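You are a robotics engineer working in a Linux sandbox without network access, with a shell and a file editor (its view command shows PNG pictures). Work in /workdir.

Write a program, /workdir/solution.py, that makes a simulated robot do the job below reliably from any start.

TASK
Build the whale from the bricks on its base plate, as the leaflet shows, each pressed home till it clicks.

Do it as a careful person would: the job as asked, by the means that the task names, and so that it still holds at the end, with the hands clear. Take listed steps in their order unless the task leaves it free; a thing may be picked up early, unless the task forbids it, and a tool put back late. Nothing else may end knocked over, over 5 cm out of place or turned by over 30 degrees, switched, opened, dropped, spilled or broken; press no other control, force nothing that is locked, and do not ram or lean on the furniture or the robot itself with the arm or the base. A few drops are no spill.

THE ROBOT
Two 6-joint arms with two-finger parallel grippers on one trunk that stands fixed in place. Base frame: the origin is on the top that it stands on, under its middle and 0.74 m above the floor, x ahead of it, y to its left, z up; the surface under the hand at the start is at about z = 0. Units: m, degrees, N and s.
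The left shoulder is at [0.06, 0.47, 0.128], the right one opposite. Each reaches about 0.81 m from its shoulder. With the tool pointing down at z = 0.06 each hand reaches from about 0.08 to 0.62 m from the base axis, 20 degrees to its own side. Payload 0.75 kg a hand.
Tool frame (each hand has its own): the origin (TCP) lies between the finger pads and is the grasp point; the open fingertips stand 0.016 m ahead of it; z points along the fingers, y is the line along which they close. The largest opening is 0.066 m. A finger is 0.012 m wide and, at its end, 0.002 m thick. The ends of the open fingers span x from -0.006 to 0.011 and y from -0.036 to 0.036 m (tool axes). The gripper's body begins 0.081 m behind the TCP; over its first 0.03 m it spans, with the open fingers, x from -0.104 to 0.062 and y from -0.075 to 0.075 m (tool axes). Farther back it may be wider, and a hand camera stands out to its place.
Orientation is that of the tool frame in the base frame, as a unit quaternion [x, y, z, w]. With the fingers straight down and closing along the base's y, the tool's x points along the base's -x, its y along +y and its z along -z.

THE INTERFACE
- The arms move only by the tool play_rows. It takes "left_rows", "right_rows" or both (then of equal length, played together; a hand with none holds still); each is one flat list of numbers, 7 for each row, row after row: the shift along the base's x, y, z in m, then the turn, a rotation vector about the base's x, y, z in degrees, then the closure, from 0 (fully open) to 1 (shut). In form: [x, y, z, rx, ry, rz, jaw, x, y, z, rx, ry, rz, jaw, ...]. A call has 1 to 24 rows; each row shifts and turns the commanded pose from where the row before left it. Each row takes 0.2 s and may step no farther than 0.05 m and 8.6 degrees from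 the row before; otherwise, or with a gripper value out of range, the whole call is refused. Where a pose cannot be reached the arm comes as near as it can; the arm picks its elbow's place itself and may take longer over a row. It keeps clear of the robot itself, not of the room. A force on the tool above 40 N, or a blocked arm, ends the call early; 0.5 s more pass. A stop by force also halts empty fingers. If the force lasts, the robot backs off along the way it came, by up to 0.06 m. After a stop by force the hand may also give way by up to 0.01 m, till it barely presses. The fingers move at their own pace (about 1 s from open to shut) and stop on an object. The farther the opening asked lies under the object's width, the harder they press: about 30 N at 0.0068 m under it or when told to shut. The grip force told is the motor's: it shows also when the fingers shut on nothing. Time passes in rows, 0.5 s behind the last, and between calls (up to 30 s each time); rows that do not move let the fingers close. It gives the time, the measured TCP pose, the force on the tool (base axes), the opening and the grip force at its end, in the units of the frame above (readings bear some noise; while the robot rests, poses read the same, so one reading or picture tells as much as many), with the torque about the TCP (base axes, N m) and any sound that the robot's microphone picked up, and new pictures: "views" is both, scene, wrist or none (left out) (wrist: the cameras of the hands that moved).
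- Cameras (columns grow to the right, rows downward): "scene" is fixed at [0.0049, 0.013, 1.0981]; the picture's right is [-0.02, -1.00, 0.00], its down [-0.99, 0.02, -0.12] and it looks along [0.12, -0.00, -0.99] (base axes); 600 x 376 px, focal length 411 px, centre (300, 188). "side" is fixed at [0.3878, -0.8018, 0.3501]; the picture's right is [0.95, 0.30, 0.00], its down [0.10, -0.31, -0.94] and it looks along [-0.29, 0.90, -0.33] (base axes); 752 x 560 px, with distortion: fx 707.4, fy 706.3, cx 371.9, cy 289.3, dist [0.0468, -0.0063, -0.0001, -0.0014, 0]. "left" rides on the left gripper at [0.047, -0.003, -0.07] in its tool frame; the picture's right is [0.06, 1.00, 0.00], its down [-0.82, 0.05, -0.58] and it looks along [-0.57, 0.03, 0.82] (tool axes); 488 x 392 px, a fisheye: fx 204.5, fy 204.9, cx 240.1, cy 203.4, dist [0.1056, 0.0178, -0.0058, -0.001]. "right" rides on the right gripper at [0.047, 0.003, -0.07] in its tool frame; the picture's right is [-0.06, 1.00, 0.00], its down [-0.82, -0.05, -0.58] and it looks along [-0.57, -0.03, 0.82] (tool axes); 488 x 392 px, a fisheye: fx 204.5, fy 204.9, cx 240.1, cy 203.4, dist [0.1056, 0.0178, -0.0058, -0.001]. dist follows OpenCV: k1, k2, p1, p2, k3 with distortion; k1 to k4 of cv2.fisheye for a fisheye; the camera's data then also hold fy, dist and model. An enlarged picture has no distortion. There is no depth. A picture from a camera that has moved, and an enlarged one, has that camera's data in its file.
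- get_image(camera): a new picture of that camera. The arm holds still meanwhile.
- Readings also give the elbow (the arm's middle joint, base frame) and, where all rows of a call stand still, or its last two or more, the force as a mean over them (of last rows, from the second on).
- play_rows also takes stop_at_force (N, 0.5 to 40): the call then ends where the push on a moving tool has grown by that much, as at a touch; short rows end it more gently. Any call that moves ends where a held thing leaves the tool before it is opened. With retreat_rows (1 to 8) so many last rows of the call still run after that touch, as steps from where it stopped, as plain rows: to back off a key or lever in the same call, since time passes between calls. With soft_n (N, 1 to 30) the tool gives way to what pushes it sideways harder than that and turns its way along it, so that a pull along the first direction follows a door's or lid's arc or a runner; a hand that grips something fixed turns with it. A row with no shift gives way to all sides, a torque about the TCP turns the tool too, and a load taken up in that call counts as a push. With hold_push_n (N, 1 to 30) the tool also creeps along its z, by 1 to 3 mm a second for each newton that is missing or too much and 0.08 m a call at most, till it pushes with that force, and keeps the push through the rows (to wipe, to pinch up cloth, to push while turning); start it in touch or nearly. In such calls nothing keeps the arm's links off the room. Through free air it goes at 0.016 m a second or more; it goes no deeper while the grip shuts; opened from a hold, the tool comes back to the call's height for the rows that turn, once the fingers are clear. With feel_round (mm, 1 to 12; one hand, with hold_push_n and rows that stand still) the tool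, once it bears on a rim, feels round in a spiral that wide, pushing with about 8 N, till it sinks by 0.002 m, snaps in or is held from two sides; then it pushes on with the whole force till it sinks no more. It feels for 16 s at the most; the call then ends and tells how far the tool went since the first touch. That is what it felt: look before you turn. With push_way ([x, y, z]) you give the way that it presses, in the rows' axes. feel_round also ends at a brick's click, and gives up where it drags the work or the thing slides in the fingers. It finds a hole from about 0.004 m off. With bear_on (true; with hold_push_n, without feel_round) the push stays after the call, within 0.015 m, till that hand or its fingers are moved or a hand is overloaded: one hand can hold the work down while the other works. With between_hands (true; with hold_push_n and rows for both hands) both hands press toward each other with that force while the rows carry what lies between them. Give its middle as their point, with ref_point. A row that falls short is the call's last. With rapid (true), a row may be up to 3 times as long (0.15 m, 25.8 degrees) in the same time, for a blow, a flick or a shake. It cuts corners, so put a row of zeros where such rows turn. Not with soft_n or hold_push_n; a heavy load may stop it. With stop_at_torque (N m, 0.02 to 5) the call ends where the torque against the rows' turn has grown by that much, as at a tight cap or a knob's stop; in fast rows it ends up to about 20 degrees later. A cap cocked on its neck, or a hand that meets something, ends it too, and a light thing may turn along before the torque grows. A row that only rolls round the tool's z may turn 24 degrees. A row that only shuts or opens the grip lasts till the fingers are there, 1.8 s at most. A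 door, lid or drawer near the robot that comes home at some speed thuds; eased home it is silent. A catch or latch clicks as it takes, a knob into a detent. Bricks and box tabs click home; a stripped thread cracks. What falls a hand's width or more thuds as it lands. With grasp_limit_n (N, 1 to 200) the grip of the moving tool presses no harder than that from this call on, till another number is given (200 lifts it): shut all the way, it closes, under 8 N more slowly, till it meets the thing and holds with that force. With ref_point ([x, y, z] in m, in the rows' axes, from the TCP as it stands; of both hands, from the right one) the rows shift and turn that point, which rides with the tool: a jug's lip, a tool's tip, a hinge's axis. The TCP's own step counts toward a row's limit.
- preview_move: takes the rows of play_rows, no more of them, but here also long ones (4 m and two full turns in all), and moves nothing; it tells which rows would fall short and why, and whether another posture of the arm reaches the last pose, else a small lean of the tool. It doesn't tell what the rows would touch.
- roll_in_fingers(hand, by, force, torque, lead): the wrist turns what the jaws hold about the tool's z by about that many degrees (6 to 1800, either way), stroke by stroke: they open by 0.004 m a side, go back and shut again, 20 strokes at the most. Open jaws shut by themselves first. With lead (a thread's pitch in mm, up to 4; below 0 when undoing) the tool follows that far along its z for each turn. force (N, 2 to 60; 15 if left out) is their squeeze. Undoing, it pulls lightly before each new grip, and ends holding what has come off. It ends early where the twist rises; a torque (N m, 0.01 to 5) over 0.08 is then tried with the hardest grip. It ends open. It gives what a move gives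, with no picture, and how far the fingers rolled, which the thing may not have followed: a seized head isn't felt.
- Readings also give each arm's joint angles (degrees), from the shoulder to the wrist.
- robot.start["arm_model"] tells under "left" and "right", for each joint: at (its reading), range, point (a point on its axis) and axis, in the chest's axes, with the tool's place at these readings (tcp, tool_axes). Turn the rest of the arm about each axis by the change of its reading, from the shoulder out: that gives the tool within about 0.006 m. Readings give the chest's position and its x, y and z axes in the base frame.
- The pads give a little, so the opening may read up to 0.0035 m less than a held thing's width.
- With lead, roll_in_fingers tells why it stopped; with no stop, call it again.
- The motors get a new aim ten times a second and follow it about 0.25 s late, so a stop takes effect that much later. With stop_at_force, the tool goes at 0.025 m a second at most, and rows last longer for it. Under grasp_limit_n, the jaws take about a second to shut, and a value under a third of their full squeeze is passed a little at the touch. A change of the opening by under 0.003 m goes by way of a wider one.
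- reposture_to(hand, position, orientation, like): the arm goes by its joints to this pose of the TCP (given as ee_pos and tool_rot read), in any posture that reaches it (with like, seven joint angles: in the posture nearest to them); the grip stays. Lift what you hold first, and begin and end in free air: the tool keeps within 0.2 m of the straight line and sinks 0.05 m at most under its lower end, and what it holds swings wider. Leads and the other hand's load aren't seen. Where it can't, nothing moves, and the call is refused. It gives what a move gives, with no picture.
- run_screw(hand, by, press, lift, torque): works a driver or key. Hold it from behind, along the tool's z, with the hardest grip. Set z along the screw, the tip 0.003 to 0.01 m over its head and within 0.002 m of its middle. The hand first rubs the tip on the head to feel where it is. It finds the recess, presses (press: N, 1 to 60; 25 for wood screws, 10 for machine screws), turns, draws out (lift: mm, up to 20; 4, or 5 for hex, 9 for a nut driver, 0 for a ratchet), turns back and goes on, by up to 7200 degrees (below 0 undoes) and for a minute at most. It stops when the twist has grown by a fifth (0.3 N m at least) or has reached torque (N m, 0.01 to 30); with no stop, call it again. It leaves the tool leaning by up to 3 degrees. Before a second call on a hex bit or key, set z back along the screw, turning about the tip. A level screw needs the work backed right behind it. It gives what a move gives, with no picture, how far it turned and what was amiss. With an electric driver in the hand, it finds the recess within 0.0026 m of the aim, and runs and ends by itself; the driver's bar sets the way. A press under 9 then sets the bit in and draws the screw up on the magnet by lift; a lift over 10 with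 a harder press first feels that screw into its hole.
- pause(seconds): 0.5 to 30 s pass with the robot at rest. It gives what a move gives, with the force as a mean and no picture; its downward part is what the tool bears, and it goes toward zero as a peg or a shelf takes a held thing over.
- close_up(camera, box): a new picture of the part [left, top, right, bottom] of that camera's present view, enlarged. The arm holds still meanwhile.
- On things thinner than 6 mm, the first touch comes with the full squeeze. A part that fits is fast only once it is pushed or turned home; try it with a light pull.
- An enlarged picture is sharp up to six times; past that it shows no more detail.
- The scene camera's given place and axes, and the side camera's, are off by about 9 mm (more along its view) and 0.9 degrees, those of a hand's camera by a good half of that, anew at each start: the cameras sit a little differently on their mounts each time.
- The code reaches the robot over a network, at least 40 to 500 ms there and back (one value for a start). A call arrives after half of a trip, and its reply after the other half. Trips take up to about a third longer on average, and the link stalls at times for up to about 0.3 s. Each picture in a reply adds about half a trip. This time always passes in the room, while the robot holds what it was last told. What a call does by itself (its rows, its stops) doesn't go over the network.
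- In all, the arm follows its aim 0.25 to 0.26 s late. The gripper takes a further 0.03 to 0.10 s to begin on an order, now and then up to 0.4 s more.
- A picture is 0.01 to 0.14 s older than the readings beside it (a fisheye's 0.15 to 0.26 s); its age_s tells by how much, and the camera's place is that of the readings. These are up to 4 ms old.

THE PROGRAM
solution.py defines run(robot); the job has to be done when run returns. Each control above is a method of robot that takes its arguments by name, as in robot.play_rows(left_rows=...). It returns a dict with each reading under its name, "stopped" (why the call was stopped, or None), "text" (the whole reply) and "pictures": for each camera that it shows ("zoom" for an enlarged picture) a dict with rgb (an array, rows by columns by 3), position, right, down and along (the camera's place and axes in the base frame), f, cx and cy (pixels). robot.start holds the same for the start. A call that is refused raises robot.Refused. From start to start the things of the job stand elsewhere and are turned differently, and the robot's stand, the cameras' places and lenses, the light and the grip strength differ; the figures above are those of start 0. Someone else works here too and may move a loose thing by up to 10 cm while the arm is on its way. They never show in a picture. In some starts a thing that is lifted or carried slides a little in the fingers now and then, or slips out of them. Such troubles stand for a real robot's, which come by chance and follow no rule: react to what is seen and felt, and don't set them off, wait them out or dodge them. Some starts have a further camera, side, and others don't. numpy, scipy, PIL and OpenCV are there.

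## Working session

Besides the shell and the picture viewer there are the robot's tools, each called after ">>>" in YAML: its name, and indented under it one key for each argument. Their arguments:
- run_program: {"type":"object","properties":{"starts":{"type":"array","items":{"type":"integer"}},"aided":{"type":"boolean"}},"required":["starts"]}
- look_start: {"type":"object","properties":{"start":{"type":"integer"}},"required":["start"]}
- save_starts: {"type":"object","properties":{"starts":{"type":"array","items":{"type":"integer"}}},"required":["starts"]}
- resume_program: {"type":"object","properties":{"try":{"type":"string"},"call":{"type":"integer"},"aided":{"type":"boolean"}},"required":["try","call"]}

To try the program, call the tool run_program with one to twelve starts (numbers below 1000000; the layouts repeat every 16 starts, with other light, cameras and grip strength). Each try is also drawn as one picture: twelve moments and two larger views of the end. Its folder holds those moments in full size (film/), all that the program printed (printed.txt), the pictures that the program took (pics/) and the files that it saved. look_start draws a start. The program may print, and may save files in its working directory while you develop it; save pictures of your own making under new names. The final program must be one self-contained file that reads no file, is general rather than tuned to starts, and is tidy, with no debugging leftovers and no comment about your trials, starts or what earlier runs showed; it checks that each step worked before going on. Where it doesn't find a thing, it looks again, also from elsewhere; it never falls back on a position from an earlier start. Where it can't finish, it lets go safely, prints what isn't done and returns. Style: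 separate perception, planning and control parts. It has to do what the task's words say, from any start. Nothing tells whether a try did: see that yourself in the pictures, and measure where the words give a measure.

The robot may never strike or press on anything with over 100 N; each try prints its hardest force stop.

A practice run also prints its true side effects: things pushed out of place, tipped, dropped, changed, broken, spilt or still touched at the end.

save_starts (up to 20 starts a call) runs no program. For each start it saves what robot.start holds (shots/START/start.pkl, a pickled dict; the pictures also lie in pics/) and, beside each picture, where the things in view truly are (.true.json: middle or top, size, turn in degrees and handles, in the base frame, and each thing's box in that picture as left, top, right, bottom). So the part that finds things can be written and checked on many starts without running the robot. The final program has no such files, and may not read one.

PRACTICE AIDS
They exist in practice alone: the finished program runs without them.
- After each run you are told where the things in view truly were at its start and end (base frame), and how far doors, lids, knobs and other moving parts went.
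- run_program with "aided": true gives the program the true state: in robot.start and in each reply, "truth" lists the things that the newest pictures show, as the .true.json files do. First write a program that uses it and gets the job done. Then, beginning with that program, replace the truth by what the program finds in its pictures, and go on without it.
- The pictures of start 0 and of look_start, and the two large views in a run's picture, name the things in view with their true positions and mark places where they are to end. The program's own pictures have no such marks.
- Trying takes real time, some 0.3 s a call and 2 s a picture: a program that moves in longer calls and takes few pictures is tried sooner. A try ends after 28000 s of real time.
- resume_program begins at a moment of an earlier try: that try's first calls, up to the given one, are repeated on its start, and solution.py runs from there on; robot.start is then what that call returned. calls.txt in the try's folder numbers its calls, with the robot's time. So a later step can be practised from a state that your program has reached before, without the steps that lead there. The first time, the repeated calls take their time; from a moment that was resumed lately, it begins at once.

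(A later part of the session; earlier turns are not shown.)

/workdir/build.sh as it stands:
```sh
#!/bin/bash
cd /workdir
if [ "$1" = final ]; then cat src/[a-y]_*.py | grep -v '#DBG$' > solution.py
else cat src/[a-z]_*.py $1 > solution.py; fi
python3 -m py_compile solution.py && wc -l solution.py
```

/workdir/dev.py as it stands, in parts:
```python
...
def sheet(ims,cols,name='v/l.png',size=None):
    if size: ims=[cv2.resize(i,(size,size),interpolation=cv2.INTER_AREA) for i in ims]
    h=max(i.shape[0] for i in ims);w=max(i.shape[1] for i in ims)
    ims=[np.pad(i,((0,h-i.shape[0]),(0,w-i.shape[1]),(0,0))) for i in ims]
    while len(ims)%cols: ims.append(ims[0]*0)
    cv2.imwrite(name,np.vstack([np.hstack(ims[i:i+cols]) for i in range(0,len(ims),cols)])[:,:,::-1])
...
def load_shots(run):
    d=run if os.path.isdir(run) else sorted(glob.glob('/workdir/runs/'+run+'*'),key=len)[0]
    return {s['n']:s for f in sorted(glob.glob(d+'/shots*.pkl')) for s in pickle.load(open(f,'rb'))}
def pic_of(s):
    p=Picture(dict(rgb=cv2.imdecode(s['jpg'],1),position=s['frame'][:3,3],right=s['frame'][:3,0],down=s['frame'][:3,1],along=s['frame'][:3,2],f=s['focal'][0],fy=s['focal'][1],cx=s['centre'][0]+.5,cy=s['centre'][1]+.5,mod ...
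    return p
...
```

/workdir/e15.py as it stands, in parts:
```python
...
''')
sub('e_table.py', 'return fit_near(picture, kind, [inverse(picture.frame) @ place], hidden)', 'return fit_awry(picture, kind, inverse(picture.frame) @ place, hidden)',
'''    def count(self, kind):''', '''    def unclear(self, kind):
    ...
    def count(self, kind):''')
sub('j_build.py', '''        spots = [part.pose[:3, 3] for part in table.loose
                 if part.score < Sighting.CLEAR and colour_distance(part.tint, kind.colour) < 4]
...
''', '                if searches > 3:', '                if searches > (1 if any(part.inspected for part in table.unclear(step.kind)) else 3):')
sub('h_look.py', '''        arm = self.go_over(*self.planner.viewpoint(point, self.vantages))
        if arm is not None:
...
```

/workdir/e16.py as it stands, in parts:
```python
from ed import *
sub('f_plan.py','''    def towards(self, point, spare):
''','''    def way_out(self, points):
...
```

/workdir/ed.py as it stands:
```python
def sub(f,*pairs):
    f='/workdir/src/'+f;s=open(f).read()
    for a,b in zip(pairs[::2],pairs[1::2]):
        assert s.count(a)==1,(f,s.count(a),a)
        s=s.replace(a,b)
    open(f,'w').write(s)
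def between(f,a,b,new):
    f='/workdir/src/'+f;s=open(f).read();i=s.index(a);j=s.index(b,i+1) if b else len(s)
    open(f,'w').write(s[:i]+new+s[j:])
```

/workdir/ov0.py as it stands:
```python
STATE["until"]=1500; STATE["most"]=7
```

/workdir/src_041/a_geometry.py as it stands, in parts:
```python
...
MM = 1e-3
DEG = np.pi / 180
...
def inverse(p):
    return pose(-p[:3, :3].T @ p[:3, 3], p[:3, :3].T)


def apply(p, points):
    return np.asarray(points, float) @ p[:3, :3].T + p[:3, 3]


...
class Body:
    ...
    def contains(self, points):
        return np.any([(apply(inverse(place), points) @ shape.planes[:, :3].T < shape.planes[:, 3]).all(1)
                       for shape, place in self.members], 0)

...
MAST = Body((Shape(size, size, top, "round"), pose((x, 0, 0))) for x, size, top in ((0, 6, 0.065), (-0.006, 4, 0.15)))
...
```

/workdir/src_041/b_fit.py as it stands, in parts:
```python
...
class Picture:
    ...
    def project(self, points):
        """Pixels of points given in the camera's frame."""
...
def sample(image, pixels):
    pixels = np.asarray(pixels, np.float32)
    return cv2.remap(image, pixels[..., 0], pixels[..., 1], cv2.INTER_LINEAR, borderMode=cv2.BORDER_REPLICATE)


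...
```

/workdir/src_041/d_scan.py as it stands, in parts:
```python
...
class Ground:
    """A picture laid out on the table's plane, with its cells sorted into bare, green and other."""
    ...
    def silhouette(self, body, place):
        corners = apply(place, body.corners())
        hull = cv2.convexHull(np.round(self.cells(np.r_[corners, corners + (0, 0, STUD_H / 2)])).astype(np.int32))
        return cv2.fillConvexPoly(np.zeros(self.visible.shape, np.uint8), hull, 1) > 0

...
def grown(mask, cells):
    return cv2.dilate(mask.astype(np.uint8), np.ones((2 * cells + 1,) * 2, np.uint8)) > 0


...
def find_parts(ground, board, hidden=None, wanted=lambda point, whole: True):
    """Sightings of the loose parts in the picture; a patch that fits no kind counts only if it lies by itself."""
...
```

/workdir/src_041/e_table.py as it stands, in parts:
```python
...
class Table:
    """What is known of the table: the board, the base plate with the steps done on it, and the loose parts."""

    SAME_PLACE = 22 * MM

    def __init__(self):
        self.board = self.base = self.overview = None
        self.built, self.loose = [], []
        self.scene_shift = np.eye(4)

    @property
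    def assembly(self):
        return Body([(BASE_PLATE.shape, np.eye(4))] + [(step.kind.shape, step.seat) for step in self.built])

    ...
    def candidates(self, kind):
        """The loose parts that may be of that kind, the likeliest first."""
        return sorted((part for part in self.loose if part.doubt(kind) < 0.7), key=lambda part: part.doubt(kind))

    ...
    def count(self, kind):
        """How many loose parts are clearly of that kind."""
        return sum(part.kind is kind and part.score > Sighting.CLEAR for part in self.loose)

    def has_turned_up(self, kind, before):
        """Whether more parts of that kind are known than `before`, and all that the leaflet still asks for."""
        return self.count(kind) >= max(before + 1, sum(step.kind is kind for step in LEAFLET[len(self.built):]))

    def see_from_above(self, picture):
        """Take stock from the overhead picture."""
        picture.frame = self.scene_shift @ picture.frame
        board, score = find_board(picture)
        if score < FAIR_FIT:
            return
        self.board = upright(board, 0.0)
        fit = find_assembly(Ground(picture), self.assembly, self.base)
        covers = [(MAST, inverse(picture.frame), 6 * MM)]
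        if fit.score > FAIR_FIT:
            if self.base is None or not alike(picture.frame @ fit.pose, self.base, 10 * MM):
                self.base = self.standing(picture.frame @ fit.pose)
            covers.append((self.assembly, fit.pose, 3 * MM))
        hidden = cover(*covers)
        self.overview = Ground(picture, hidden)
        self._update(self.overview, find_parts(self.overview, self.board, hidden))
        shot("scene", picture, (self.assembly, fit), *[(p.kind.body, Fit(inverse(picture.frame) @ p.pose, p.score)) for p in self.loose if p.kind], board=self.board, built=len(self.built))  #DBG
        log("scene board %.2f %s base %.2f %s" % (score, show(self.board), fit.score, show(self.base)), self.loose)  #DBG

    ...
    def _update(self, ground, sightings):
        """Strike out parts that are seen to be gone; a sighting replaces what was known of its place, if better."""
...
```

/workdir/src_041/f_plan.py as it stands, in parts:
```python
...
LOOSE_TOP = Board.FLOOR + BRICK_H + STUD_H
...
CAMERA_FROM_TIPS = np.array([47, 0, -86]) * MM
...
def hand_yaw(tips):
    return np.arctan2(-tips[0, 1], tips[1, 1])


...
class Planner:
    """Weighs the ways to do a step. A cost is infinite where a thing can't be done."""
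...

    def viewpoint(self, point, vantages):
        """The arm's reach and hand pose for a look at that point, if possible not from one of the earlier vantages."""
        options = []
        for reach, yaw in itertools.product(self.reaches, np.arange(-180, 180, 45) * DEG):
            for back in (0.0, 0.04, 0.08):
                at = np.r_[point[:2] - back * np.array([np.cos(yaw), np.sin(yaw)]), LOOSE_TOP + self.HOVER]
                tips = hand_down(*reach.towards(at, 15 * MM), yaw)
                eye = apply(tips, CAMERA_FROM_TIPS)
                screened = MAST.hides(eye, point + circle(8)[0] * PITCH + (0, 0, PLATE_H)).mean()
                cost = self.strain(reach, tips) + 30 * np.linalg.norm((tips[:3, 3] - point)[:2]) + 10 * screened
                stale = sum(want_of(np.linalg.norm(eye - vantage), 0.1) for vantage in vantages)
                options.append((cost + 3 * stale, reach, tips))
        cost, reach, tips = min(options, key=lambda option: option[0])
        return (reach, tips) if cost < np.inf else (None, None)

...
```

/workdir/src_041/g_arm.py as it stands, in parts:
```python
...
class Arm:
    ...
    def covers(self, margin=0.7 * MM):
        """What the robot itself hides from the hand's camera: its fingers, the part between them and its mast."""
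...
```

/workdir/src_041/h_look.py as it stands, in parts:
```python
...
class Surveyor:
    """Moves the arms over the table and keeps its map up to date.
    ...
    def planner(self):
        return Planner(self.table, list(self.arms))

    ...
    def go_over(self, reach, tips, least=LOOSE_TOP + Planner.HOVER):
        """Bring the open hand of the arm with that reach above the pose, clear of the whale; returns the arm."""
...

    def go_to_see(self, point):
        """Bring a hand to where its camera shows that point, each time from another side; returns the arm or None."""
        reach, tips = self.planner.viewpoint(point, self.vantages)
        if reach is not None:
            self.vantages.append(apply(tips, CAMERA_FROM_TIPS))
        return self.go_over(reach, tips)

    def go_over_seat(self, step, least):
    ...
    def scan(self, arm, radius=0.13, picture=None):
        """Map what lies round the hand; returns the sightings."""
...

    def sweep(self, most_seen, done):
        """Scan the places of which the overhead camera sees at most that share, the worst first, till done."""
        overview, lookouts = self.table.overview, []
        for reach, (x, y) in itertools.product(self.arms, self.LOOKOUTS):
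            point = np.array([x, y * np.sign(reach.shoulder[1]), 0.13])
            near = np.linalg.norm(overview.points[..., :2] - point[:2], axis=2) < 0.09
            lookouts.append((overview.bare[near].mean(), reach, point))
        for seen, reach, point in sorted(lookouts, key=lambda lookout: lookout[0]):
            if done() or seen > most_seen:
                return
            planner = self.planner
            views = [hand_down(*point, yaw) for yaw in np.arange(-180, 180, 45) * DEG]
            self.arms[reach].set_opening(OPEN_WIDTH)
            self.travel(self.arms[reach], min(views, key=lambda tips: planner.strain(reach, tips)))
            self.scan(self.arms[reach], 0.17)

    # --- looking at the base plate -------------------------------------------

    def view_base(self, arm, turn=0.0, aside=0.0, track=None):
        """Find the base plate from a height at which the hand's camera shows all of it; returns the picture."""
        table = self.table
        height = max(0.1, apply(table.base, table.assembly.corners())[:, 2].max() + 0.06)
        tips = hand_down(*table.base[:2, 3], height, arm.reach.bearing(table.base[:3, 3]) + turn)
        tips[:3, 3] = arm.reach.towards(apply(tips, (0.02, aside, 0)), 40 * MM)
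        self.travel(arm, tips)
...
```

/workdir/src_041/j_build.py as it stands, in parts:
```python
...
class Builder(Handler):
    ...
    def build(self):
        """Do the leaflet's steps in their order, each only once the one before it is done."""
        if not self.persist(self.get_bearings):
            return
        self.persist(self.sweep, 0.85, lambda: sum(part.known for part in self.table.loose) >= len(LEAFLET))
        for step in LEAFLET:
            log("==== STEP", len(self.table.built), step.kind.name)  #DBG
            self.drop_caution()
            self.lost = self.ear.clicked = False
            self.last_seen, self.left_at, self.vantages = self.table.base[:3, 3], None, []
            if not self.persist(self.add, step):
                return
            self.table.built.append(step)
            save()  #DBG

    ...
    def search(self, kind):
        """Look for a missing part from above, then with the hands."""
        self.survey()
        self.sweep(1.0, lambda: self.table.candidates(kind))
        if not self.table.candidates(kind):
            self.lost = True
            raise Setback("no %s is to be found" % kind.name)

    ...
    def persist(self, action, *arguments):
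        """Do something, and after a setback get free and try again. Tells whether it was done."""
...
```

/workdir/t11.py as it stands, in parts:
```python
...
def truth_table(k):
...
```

View /workdir/v/l.png

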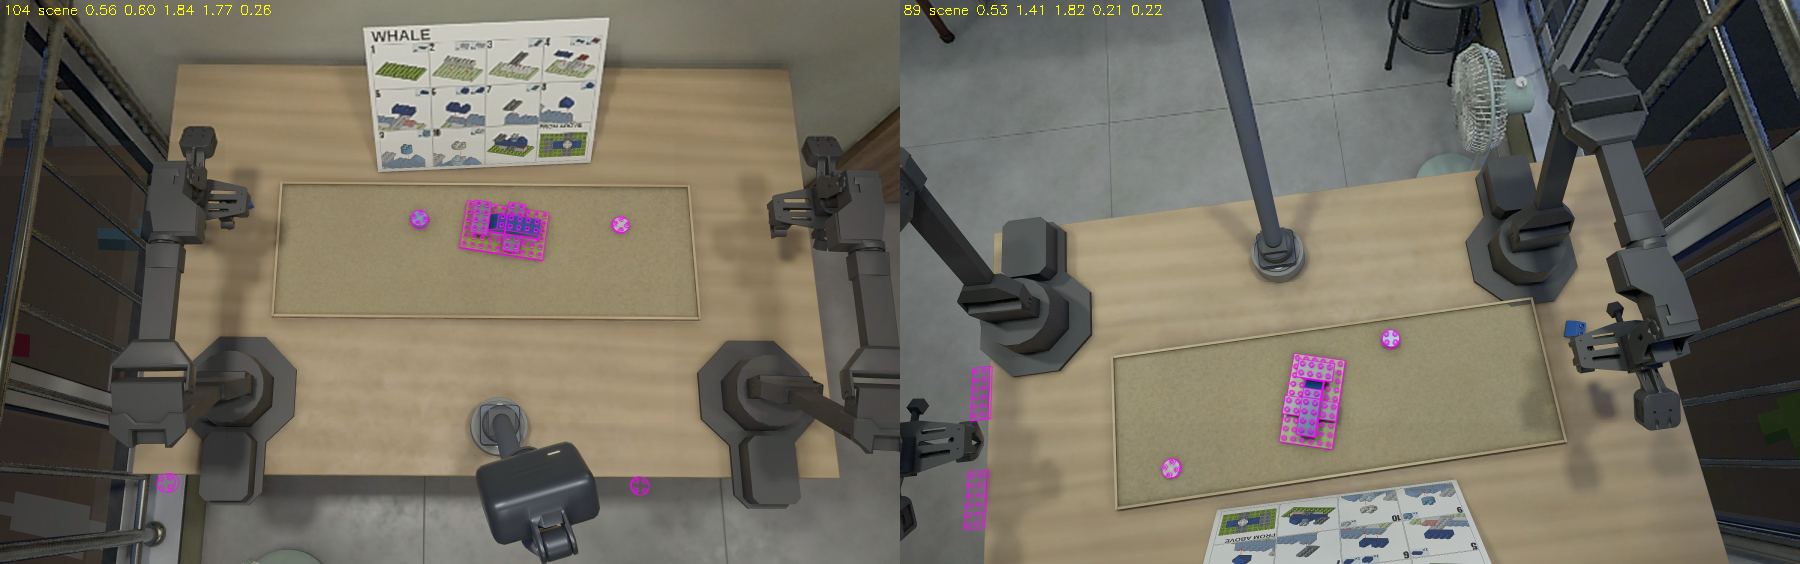

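```bash
cd /workdir && awk '/^class Ground/{f=1} /^class Board|^def find_board|^class Sighting/{f=0} f' src/d_scan.py | head -130; for r in 132 133; do echo == $r; awk '/STEP 2/{f=1} f{print; if(/SETBACK/) exit}' runs/041_start$r/log.txt | grep -E "travel|held [0-9]|grip|hover|lies|SETB|hop" | cut -c1-130 | tail -22; done
```

```text
class Ground:
    """A picture laid out on the table's plane, with its cells sorted into bare, green and other."""

    CELL = 1.25 * MM

    def __init__(self, picture, hidden=None, area=WORK_AREA):
        self.picture, self.eye = picture, picture.frame[:3, 3]
        x, y = (np.arange(low, high, self.CELL) for low, high in np.transpose(area))
        self.points = np.dstack([*np.meshgrid(x, y), np.full((len(y), len(x)), GROUND_LEVEL)])
        seen = apply(inverse(picture.frame), self.points)
        pixels = picture.project(seen)
        self.visible = picture.contains(pixels) & (seen[..., 2] > 0)
        if hidden is not None:
            coarse = self.visible[::3, ::3].copy()
            coarse[coarse] = ~hidden(seen[::3, ::3][coarse])
            self.visible &= np.repeat(np.repeat(coarse, 3, 0), 3, 1)[:len(y), :len(x)]
        tone = np.log(cv2.GaussianBlur(sample(picture.rgb, pixels).astype(np.float32), (0, 0), 1.0) + 6)
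        tints = np.dstack([tone[..., 0] - tone[..., 1], tone[..., 2] - tone[..., 1], tone.mean(2)])
        tan = self.visible & (np.abs(tints[..., 0] - 0.22) < 0.25) & (np.abs(tints[..., 1] + 0.42) < 0.28)
        self.tints = tints - (np.median(tints[tan], 0) if tan.any() else (0.13, -0.3, 4.7))
        red, blue, light = np.moveaxis(self.tints, 2, 0)
        self.green = self.visible & (red < -0.17) & (blue < -0.1)
        cool = blue - 0.5 * red
        shadows = self.visible & ~self.green & (light < -0.25) & (cool < 0.3)
        if shadows.sum() > 300:
            cool = cool + np.clip(np.median(cool[shadows] / -light[shadows]), 0, 0.3) * np.clip(light, -0.8, 0)
        self.close = close = self.eye[2] < 0.6
        on_foot = np.linalg.norm(self.points[..., None, :2] - ARM_FEET, axis=3).min(2) < FOOT_RADIUS
        neutral = (cool > (0.18 if close else 0.15)) & ~on_foot
        self.other = self.visible & ((neutral & (light > (-1.7 if close else -0.7)))
                                     | (blue - red > 0.95) | ((red > 0.2) & (blue > 0.08)))
        self.glare = (light > 0.15) & (cool > -0.5)
        self.bare = self.visible & ~self.other & ~neutral & (light > (-1.7 if close else -1.2))

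    def around(self, patch, margin=40):
        """The piece of the ground round a patch, and the patch in it."""
        x, y, width, height = cv2.boundingRect(patch.astype(np.uint8))
        window = np.s_[max(y - margin, 0):y + height + margin, max(x - margin, 0):x + width + margin]
        piece = copy.copy(self)
        for name in ("points", "visible", "tints", "green", "other", "glare", "bare"):
            setattr(piece, name, getattr(self, name)[window])
        return piece, patch[window]

    def cells(self, points):
        """Where points (base frame) appear on the plane, as columns and rows."""
        rays = points - self.eye
        flat = self.eye[:2] + rays[..., :2] * (GROUND_LEVEL - self.eye[2]) / rays[..., 2:]
        return (flat - self.points[0, 0, :2]) / self.CELL

    def at(self, mask, points):
        """The mask's value where each point appears; False outside the piece of ground."""
        columns, rows = np.round(self.cells(points)).astype(int).T
        inside = (columns >= 0) & (columns < mask.shape[1]) & (rows >= 0) & (rows < mask.shape[0])
        return inside & mask[rows * inside, columns * inside]

    def shows_bare(self, point):
        """Whether the picture shows that nothing lies at that point."""
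        column, row = np.round(self.cells(point)).astype(int)
        window = self.bare[max(row - 6, 0):max(row + 7, 0), max(column - 6, 0):max(column + 7, 0)]
        return window.sum() > 0.9 * 13 ** 2

    def shows_all(self, patch):
        return self.visible[grown(patch, 3)].mean() > 0.97

    def silhouette(self, body, place):
        corners = apply(place, body.corners())
        hull = cv2.convexHull(np.round(self.cells(np.r_[corners, corners + (0, 0, STUD_H / 2)])).astype(np.int32))
        return cv2.fillConvexPoly(np.zeros(self.visible.shape, np.uint8), hull, 1) > 0

    def patches(self, mask):
        """The connected pieces of a mask, without specks and threads."""
        mask = (mask & self.visible).astype(np.uint8)
        mask = cv2.morphologyEx(mask, cv2.MORPH_CLOSE, np.ones((3, 3), np.uint8))
        mask = cv2.morphologyEx(mask, cv2.MORPH_OPEN, np.ones((7, 7), np.uint8))
        count, labels, stats, _ = cv2.connectedComponentsWithStats(mask)
        return [labels == k for k in range(1, count) if stats[k, cv2.CC_STAT_AREA] * self.CELL ** 2 > LEAST_PATCH]

    def coloured(self, patch, colour):
        """The cells of the patch that have that colour."""
        cells = patch.copy()
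        cells[patch] = colour_distance(self.tints[patch], colour) < 3
        return cells

    def middle(self, patch, height):
        """The point at that height which is seen in the middle of the patch."""
        ray = self.points[patch].mean(0) - self.eye
        return self.eye + ray * (height - self.eye[2]) / ray[2]


def fit_standing(picture, body, place, level, reach, yaws, hidden=None, cell=0.8 * MM):
    """Best fit of a body that stands upright near `place` (base frame). The fit's pose is in the camera's frame."""
    start = inverse(picture.frame) @ place
    firm, loose = (information_of((10 * MM, 10 * MM, height), (tilt, tilt, 10 * DEG), start[:3, :3])
                   for height, tilt in ((0.5 * MM, 0.1 * DEG), (3 * MM, 1.0 * DEG)))
    rough = max((fit_edges(picture, body, found, firm, hidden, widths=(1.0, 0.5))
                 for _, found in search_edges(picture, body, start, level, reach, yaws, hidden=hidden, cell=cell)),
                key=lambda fit: fit.score)
    return fit_edges(picture, body, rough.pose, loose, hidden, widths=(0.5, 0.3, 0.15))


def fit_near(picture, kind, guesses, hidden, steady=False):
    """Fit a part that should be at the first of the poses (camera frame); if it isn't, search round each in turn.

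    Of a part that is not likely to have moved (`steady`), a fit has to match the better the farther off it lies.
    """
    def merit(fit):
        off = difference(fit.pose, guesses[0])
        surprise = np.linalg.norm(off[:3]) / (80 * MM) + np.linalg.norm(off[3:]) / (170 * DEG)
        return fit.score - steady * min(surprise, 0.15)

    spread, tight = information_of(8 * MM, 5 * DEG), information_of(0.5 * MM, 0.8 * DEG)
    fits = [fit_edges(picture, kind.body, guesses[0], spread, hidden)]
    if steady:
        fits.append(fit_edges(picture, kind.body, guesses[0], tight, hidden, widths=(0.6, 0.3, 0.15)))
    for guess in guesses:
        if max(fit.score for fit in fits) < (0.6 if guess is guesses[0] else 0.52):
            found = search_edges(picture, kind.body, guess, kind.shape.height, 12 * MM, np.arange(-9, 10, 3) * DEG,
                                 (-4 * MM, 0, 4 * MM), hidden)
            fits += [fit_edges(picture, kind.body, place, spread, hidden) for _, place in found]
    return max(fits, key=merit)


def fit_awry(picture, kind, guess, hidden):
    """Fit a part that lies anyhow near that pose (camera frame). A round one may have rolled."""
    shape, spread = kind.shape, information_of(8 * MM, 8 * DEG)
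    middle = apply(guess, (0, 0, shape.height / 2))
    facing = pose(middle, Rotation.align_vectors([-middle], [(0, 0, 1)])[0].as_matrix())
    fits = [fit_near(picture, kind, [guess], hidden)]
    for spin in np.arange(0, 90, 18) * DEG if shape.form == "round" else [0.0]:
        attitude = inverse(facing) @ guess @ flat_pose(0, 0, 0, spin)
== 132
  121 travel left (373 1 66.4 y-81 t0.0)
  136 grip 30.9 (-0.2 -1.2 1.5 | -0.3 0.1 0.0)
  137   held 0.61 slid (0.9 0.0 -1.1 | 0.1 0.1 -0.1) at [-0.23  0.03  0.23]
  137 travel left (224 -1 53.8 y13 t0.4)
  142   held 0.64 slid (-0.2 -0.0 0.3 | 0.1 -0.3 0.1) at [-0.44  0.01  0.51]
  142 hover 0.70 False (3.5 5.5 0.5 | 0.2 -0.1 -0.1) [-0.07  0.06  0.38 -1.95  0.64 -0.72]
  142 lies (4.3 6.6 21.9 | 0.1 0.6 0.0) aside 7.87
  142 SETBACK the grey 2x6 plate has slid too far in the fingers
== 133
  208 travel right (168 -345 66.4 y62 t0.0)
  223 grip 30.8 (0.7 1.0 1.1 | -0.4 0.5 -0.2)
  225   held 0.60 slid (-0.2 -0.1 -0.3 | 0.4 -0.3 -0.2) at [-1.42 -0.14  1.32]
  225 travel right (391 -109 54.9 y-34 t0.4)
  230   held 0.51 slid (-0.1 0.2 0.2 | -0.2 0.1 -0.2) at [-1.49  0.02  1.51]
  230 hover 0.61 False (2.8 -3.9 0.8 | -0.5 -0.6 0.1) [-2.64 -0.45  0.02  4.98 -0.27 -0.94]
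  230 lies (-3.8 3.5 18.7 | 0.3 0.5 -0.1) aside 5.21
  234   held 0.51 slid (0.5 0.1 -0.8 | -0.8 0.5 -0.1) at [-0.97  0.14  0.71]
  234 lies (-0.1 1.6 7.4 | 1.2 0.2 0.0) aside 1.66
  234 SETBACK the grey 2x6 plate has slid too far in the fingers
```

```bash
cd /workdir && grep -n "WORK_AREA *=" src/*.py; grep -n "class Rods\|^MAST\|def hides" -A3 src/*.py | cut -c1-170 | head -60; grep -n "^def cover" -A14 src/*.py | cut -d- -f3-; cat > t70.py <<'E'
from dev import *
import sys
ims=[]
for r in sys.argv[1:]:
    S=load_shots(r);sh=S[0];p=pic_of(sh);tb=Table();tb.see_from_above(p);o=tb.overview
    print(r,[ (x,y*s,round(float(o.bare[np.linalg.norm(o.points[...,:2]-(x,y*s),axis=2)<.09].mean()),2)) for s in (1,-1) for x,y in Surveyor.LOOKOUTS])
    print([q for q in tb.loose if not q.known])
    im=sample(p.rgb,p.project(apply(inverse(p.frame),o.points))).astype(np.uint8);m=im.copy();m[~o.bare]=(255,0,255);m[o.other]=(0,0,255)
    ims+=[np.rot90(m).copy()]
sheet(ims,2)
E
OMP_NUM_THREADS=1 python3 t70.py 041_start139 041_start131
```

```text
src/d_scan.py:7:WORK_AREA = np.array([[-0.1, -0.56], [0.56, 0.66]])
src/a_geometry.py:208:    def hides(self, eye, points, margin=-0.2 * MM):
src/a_geometry.py-209-        """Which of the points this part, grown by the margin, hides from the eye."""
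src/a_geometry.py-210-        hidden = convex_hides(self.planes, eye, points, margin)
src/a_geometry.py-211-        top = self.height + STUD_H + margin
--
src/a_geometry.py:256:    def hides(self, eye, points, margin=-0.2 * MM):
src/a_geometry.py-257-        hidden = np.zeros(len(points), bool)
src/a_geometry.py-258-        for shape, place in self.members:
src/a_geometry.py-259-            back = inverse(place)
--
src/a_geometry.py:291:MAST = Body((Shape(size, size, top, "round"), pose((x, 0, 0))) for x, size, top in ((0, 6, 0.065), (-0.006, 4, 0.15)))
src/a_geometry.py-292-
src/a_geometry.py-293-
src/a_geometry.py-294-class Board:
--
src/c_hand.py:33:    def hides(self, eye, points, margin=0.5 * MM):
src/c_hand.py-34-        planes = np.array([(0, 0, 1, 0), (0, -1, -TAPER_IN, -self.gap), (0, 1, TAPER_OUT, self.gap + TIP_THICK),
src/c_hand.py-35-                           (-1, 0, TAPER_FAR, TIP_HALF), (1, 0, TAPER_NEAR, TIP_HALF)], float)
src/c_hand.py-36-        return (convex_hides(planes, eye, points, margin)
src/c_hand.py:40:def cover(*things):
    """A test of which points (camera frame) are hidden by any of the (body, pose in camera frame, margin)."""
    def hidden(points):
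        out = np.zeros(len(points), bool)
        for body, place, margin in things:
            back = inverse(place)
            out[~out] = body.hides(back[:3, 3], apply(back, points[~out]), margin)
        return out
    return hidden


def find_fingertips(pictures, expected):
    """Pose of the fingertips in a hand camera's frame, from (picture, opening) pairs, and the fit's score."""
    starts = np.array(list(itertools.product(range(-16, 17), range(-16, 17), range(-10, 11, 5)))) * MM
    total = np.zeros(len(starts))
041_start139 [(0.07, 0.24, 1.0), (0.22, 0.47, 0.91), (0.13, 0.07, 0.93), (0.24, 0.26, 0.89), (0.4, 0.46, 0.85), (0.36, 0.22, 0.95), (0.28, 0.05, 0.69), (0.07, -0.24, 1.0), (0.22, -0.47, 1.0), (0.13, -0.07, 0.78), (0.24, -0.26, 0.99), (0.4, -0.46, 0.93), (0.36, -0.22, 0.96), (0.28, -0.05, 0.69)]
[]
041_start131 [(0.07, 0.24, 0.97), (0.22, 0.47, 0.87), (0.13, 0.07, 0.98), (0.24, 0.26, 0.83), (0.4, 0.46, 1.0), (0.36, 0.22, 0.83), (0.28, 0.05, 0.54), (0.07, -0.24, 1.0), (0.22, -0.47, 0.88), (0.13, -0.07, 0.98), (0.24, -0.26, 0.92), (0.4, -0.46, 0.98), (0.36, -0.22, 0.97), (0.28, -0.05, 0.73)]
[grey 2x6 plate 0.41 (410 -565 -0.4 y-0 t0.0), white 2x4 brick 0.30 (230 -582 -0.0 y86 t3.2)]
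```

View /workdir/v/l.png

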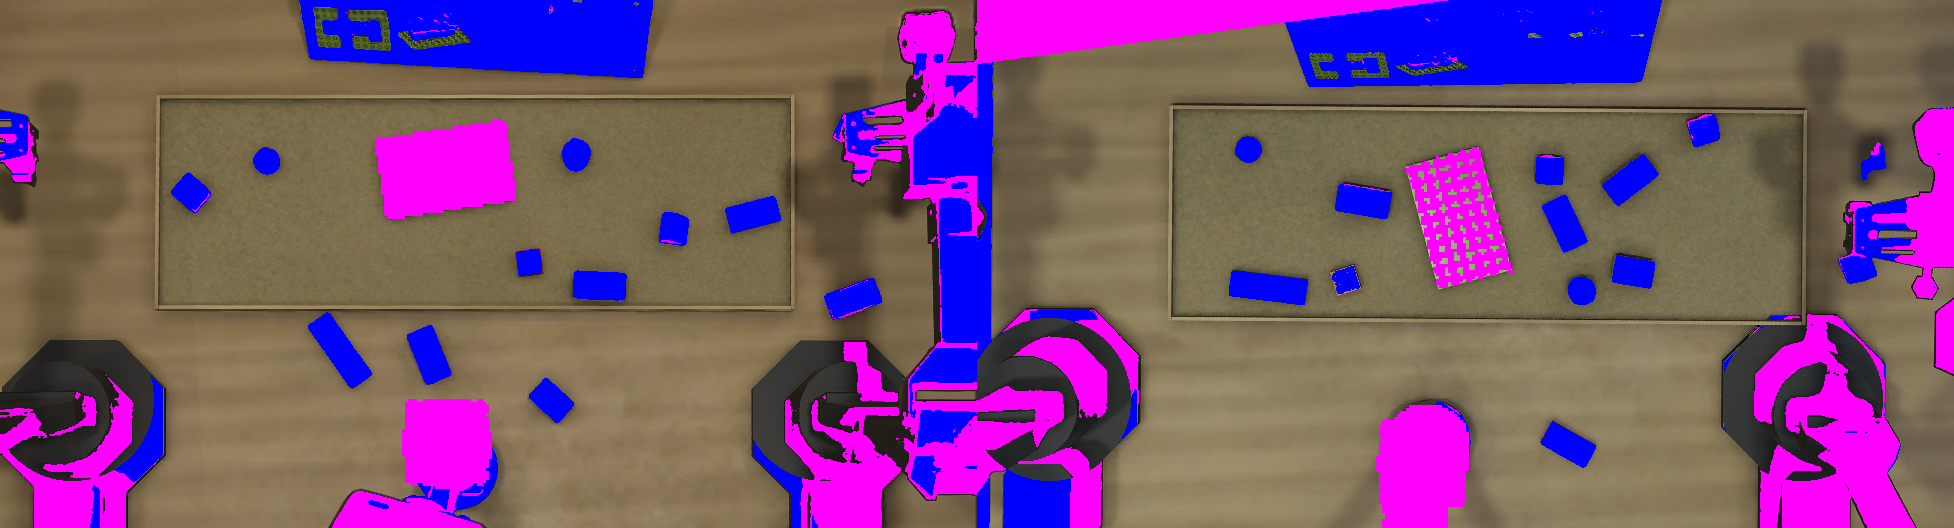

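```bash
cd /workdir && cat > e19.py <<'E'
from ed import *
sub('d_scan.py','''        self.visible = picture.contains(pixels) & (seen[..., 2] > 0)
''','''        self.visible = np.pad((picture.contains(pixels) & (seen[..., 2] > 0))[3:-3, 3:-3], 3)
''')
sub('e_table.py','''    """What is known of the table: the board, the base plate with the steps done on it, and the loose parts."""
''','''    """What is known of the table: the board, the base plate with the steps done on it, and the loose parts.

    `obscure` are the points at which the overhead camera shows neither bare ground nor a known thing.
    """
''','''self.board = self.base = self.overview = None''','''self.board = self.base = self.obscure = None''',
'''        covers = [(MAST, inverse(picture.frame), 6 * MM)]
''','''        covers, known = [(MAST, inverse(picture.frame), 6 * MM)], []
''','''            covers.append((self.assembly, fit.pose, 3 * MM))
''','''            covers.append((self.assembly, fit.pose, 3 * MM))
            known.append((self.assembly, self.base))
''','''        self.overview = Ground(picture, hidden)
        self._update(self.overview, find_parts(self.overview, self.board, hidden))
''','''        ground = Ground(picture, hidden)
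        self._update(ground, find_parts(ground, self.board, hidden))
        obscure = ~ground.bare
        for body, place in known + [(part.kind.body, part.pose) for part in self.loose if part.known]:
            obscure &= ~grown(ground.silhouette(body, place), 8)
        self.obscure = ground.points[obscure]
''','''    def has_turned_up(self''','''    def obscurity(self, point):
        """How much of the ground round that point is obscure."""
        return (np.linalg.norm((self.obscure - point)[:, :2], axis=1) < 0.1).sum()

    def has_turned_up(self''')
sub('f_plan.py','''    def viewpoint(self, point, vantages):''','''    def viewpoint(self, point, height, vantages):''',
'''np.sin(yaw)]), LOOSE_TOP + self.HOVER]''','''np.sin(yaw)]), height]''')
sub('h_look.py','''    def go_to_see(self, point):''','''    def go_to_see(self, point, height=LOOSE_TOP + Planner.HOVER):''',
'''self.planner.viewpoint(point, self.vantages)''','''self.planner.viewpoint(point, height, self.vantages)''',
'''            self.vantages.append(apply(tips, CAMERA_FROM_TIPS))
        return self.go_over(reach, tips)
''','''            self.vantages.append(apply(tips, CAMERA_FROM_TIPS))
        return self.go_over(reach, tips, height)
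''')
between('h_look.py','''    def sweep(self''','''    # --- looking at the base''','''    def sweep(self, done):
        """Scan the table with the hands till done, first where the overhead camera shows least."""
        lookouts = [np.array([x, side * y, 0]) for side in (1, -1) for x, y in self.LOOKOUTS]
        for point in sorted(lookouts, key=self.table.obscurity, reverse=True):
            if done():
                return
            arm = self.go_to_see(point, 0.13)
            if arm is not None:
                self.scan(arm, 0.17)

''')
sub('j_build.py','''self.persist(self.sweep, 0.85, lambda''','''self.persist(self.sweep, lambda''',
'''self.sweep(1.0, lambda: self.table.candidates(kind))''','''self.sweep(lambda: self.table.count(kind))''',
'''"""Look for a missing part from above, then with the hands."""''','''"""Look for a missing part from above, then with the hands till it is clearly seen."""''')
E
cat ed.py; python3 e19.py; grep -n "overview" src/*.py | cut -c1-120; grep -n "def sweep" -A14 src/h_look.py; sed -i 's/self.sweep, 0.85, /self.sweep, /' ov*.py; cat > t70.py <<'E'
from t11 import *
import sys
if sys.argv[1]=='v':
  for k in (0,3,5,11):
    tb,Rs=truth_table(k);P=Planner(tb,Rs);V=[]
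    for rnd in range(2):
        out=[]
        for s in (1,-1):
            for x,y in Surveyor.LOOKOUTS:
                t=time.time();r,T=P.viewpoint(np.array([x,s*y,0]),.13,V);V.append(apply(T,CAMERA_FROM_TIPS));out.append('LR'[Rs.index(r)]+'%.0f,%.0f/%.0f'%(*(T[:2,3]/MM),hand_yaw(T)/DEG))
        print(k,' '.join(out),'%.2fs'%(time.time()-t))
else:
  for r in sys.argv[1:]:
    S=load_shots(r);sh=S[0];p=pic_of(sh);tb=Table();tb.see_from_above(p)
    L=sorted([np.array([x,s*y,0]) for s in (1,-1) for x,y in Surveyor.LOOKOUTS],key=tb.obscurity,reverse=True)
    print(r,sum(q.known for q in tb.loose),[(int(l[0]*100),int(l[1]*100),int(tb.obscurity(l))) for l in L[:6]],[q for q in tb.loose if not q.known],flush=True)
E
export OMP_NUM_THREADS=1; (python3 t70.py v; python3 t70.py 041_start13{1,2,3,4,5} ) > v/o1.txt 2>&1 & python3 t70.py 041_start13{6,7,8,9} 041_start14{0,1,2}; wait; cat v/o1.txt
```

```text
def sub(f,*pairs):
    f='/workdir/src/'+f;s=open(f).read()
    for a,b in zip(pairs[::2],pairs[1::2]):
        assert s.count(a)==1,(f,s.count(a),a)
        s=s.replace(a,b)
    open(f,'w').write(s)
def between(f,a,b,new):
    f='/workdir/src/'+f;s=open(f).read();i=s.index(a);j=s.index(b,i+1) if b else len(s)
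    open(f,'w').write(s[:i]+new+s[j:])
src/e_table.py:161:    def correct_overview(self, error):
src/h_look.py:112:        table.correct_overview(difference(table.base, from_above))
140:    def sweep(self, done):
141-        """Scan the table with the hands till done, first where the overhead camera shows least."""
142-        lookouts = [np.array([x, side * y, 0]) for side in (1, -1) for x, y in self.LOOKOUTS]
143-        for point in sorted(lookouts, key=self.table.obscurity, reverse=True):
144-            if done():
145-                return
146-            arm = self.go_to_see(point, 0.13)
147-            if arm is not None:
148-                self.scan(arm, 0.17)
149-
150-    # --- looking at the base plate -------------------------------------------
151-
152-    def view_base(self, arm, turn=0.0, aside=0.0, track=None):
153-        """Find the base plate from a height at which the hand's camera shows all of it; returns the picture."""
154-        table = self.table
041_start136 12 [(7, -24, 7549), (40, -46, 2421), (22, -47, 2382), (22, 47, 787), (40, 46, 736), (13, 7, 547)] [white round plate 0.24 (24 365 0.0 y75 t0.3)]
041_start137 11 [(22, -47, 11817), (40, -46, 7615), (22, 47, 5347), (40, 46, 346), (13, -7, 166), (13, 7, 154)] []
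041_start138 11 [(22, 47, 4065), (22, -47, 1487), (13, 7, 190), (13, -7, 116), (40, -46, 60), (7, 24, 0)] []
041_start139 11 [(40, 46, 2695), (40, -46, 1695), (13, -7, 644), (13, 7, 547), (22, -47, 219), (22, 47, 72)] []
041_start140 12 [(7, 24, 1400), (22, -47, 1231), (40, -46, 1134), (13, 7, 909), (13, -7, 727), (22, 47, 623)] []
041_start141 12 [(22, 47, 2551), (40, -46, 2372), (40, 46, 905), (13, 7, 760), (13, -7, 462), (22, -47, 393)] [white round plate -0.04 (25 -375 0.0 y67 t0.2)]
041_start142 12 [(40, -46, 3502), (13, 7, 842), (22, 47, 841), (22, -47, 483), (13, -7, 333), (7, 24, 0)] [white round plate -0.01 (97 -373 0.1 y17 t0.1)]
0 L70,240/-90 L220,470/-0 L130,70/-90 L240,260/-45 L400,460/-0 L360,220/-45 L280,50/-45 R70,-240/90 R220,-470/-0 R130,-70/90 R240,-260/45 R400,-460/-0 R360,-220/45 R280,-50/45 0.03s
0 L70,240/45 L248,498/-135 L130,70/45 L240,260/90 L400,460/-135 L360,220/90 L280,50/-180 R70,-240/-45 R248,-498/135 R130,-70/-135 R240,-260/-90 R400,-460/135 R360,-220/-90 R280,-50/-180 0.03s
3 L70,240/-90 L220,470/-0 L130,70/-90 L240,260/-45 L400,460/-0 L360,220/-45 L280,50/-45 R70,-240/90 R220,-470/-0 R130,-70/90 R240,-260/45 R400,-460/-0 R360,-220/45 R280,-50/45 0.03s
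3 L70,240/45 L248,498/-135 L130,70/45 L240,260/90 L400,460/-135 L360,220/90 L280,50/-180 R70,-240/-45 R248,-498/135 R130,-70/-135 R240,-260/-90 R400,-460/135 R360,-220/-90 R280,-50/-180 0.03s
5 L70,240/-90 L220,470/-0 L130,70/-90 L240,260/-45 L400,460/-0 L360,220/-45 L280,50/-45 R70,-240/90 R220,-470/-0 R130,-70/90 R240,-260/45 R400,-460/-0 R360,-220/45 R280,-50/45 0.03s
5 L70,240/45 L248,498/-135 L130,70/45 L240,260/90 L400,460/-135 L360,220/90 L280,50/-180 R70,-240/-45 R248,-498/135 R130,-70/-135 R240,-260/-90 R400,-460/135 R360,-220/-90 R280,-50/-180 0.03s
11 L70,240/-90 L220,470/-0 L130,70/-90 L240,260/-45 L400,460/-0 L360,220/-45 L280,50/-45 R70,-240/90 R220,-470/-0 R130,-70/90 R240,-260/45 R400,-460/-0 R360,-220/45 R280,-50/45 0.03s
11 L70,240/45 L248,498/-135 L130,70/45 L240,260/90 L400,460/-135 L360,220/90 L280,50/-180 R70,-240/-45 R248,-498/135 R130,-70/-135 R240,-260/-90 R400,-460/135 R360,-220/-90 R280,-50/-180 0.04s
041_start131 11 [(22, -47, 2978), (22, 47, 2950), (40, -46, 1219), (13, 7, 265), (13, -7, 130), (36, 22, 103)] []
041_start132 12 [(36, 22, 1064), (40, 46, 1028), (13, -7, 919), (13, 7, 583), (22, -47, 220), (22, 47, 126)] [white round plate 0.47 (361 573 0.1 y42 t0.2)]
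041_start133 12 [(22, 47, 4695), (40, 46, 4006), (40, -46, 1705), (22, -47, 756), (13, -7, 646), (13, 7, 626)] []
041_start134 12 [(22, 47, 3931), (40, 46, 3394), (36, -22, 769), (13, -7, 620), (13, 7, 275), (22, -47, 221)] []
041_start135 12 [(40, -46, 7191), (22, -47, 3547), (7, 24, 1078), (13, 7, 1062), (13, -7, 473), (22, 47, 153)] []
```

```bash
cd /workdir && ./build.sh final && awk 'length>120{print FNR": "$0}' solution.py; python3 lint.py; rm -rf src_042; cp -r src src_042; cp solution.py sol_042.py; ./build.sh ov0.py
```

```text
2860 solution.py
unused arg edges _eye
unused arg edges _spacing
undefined set()
no docstring: ['_outer_edges', '_stud_edges']
2860 lines
2938 solution.py
```

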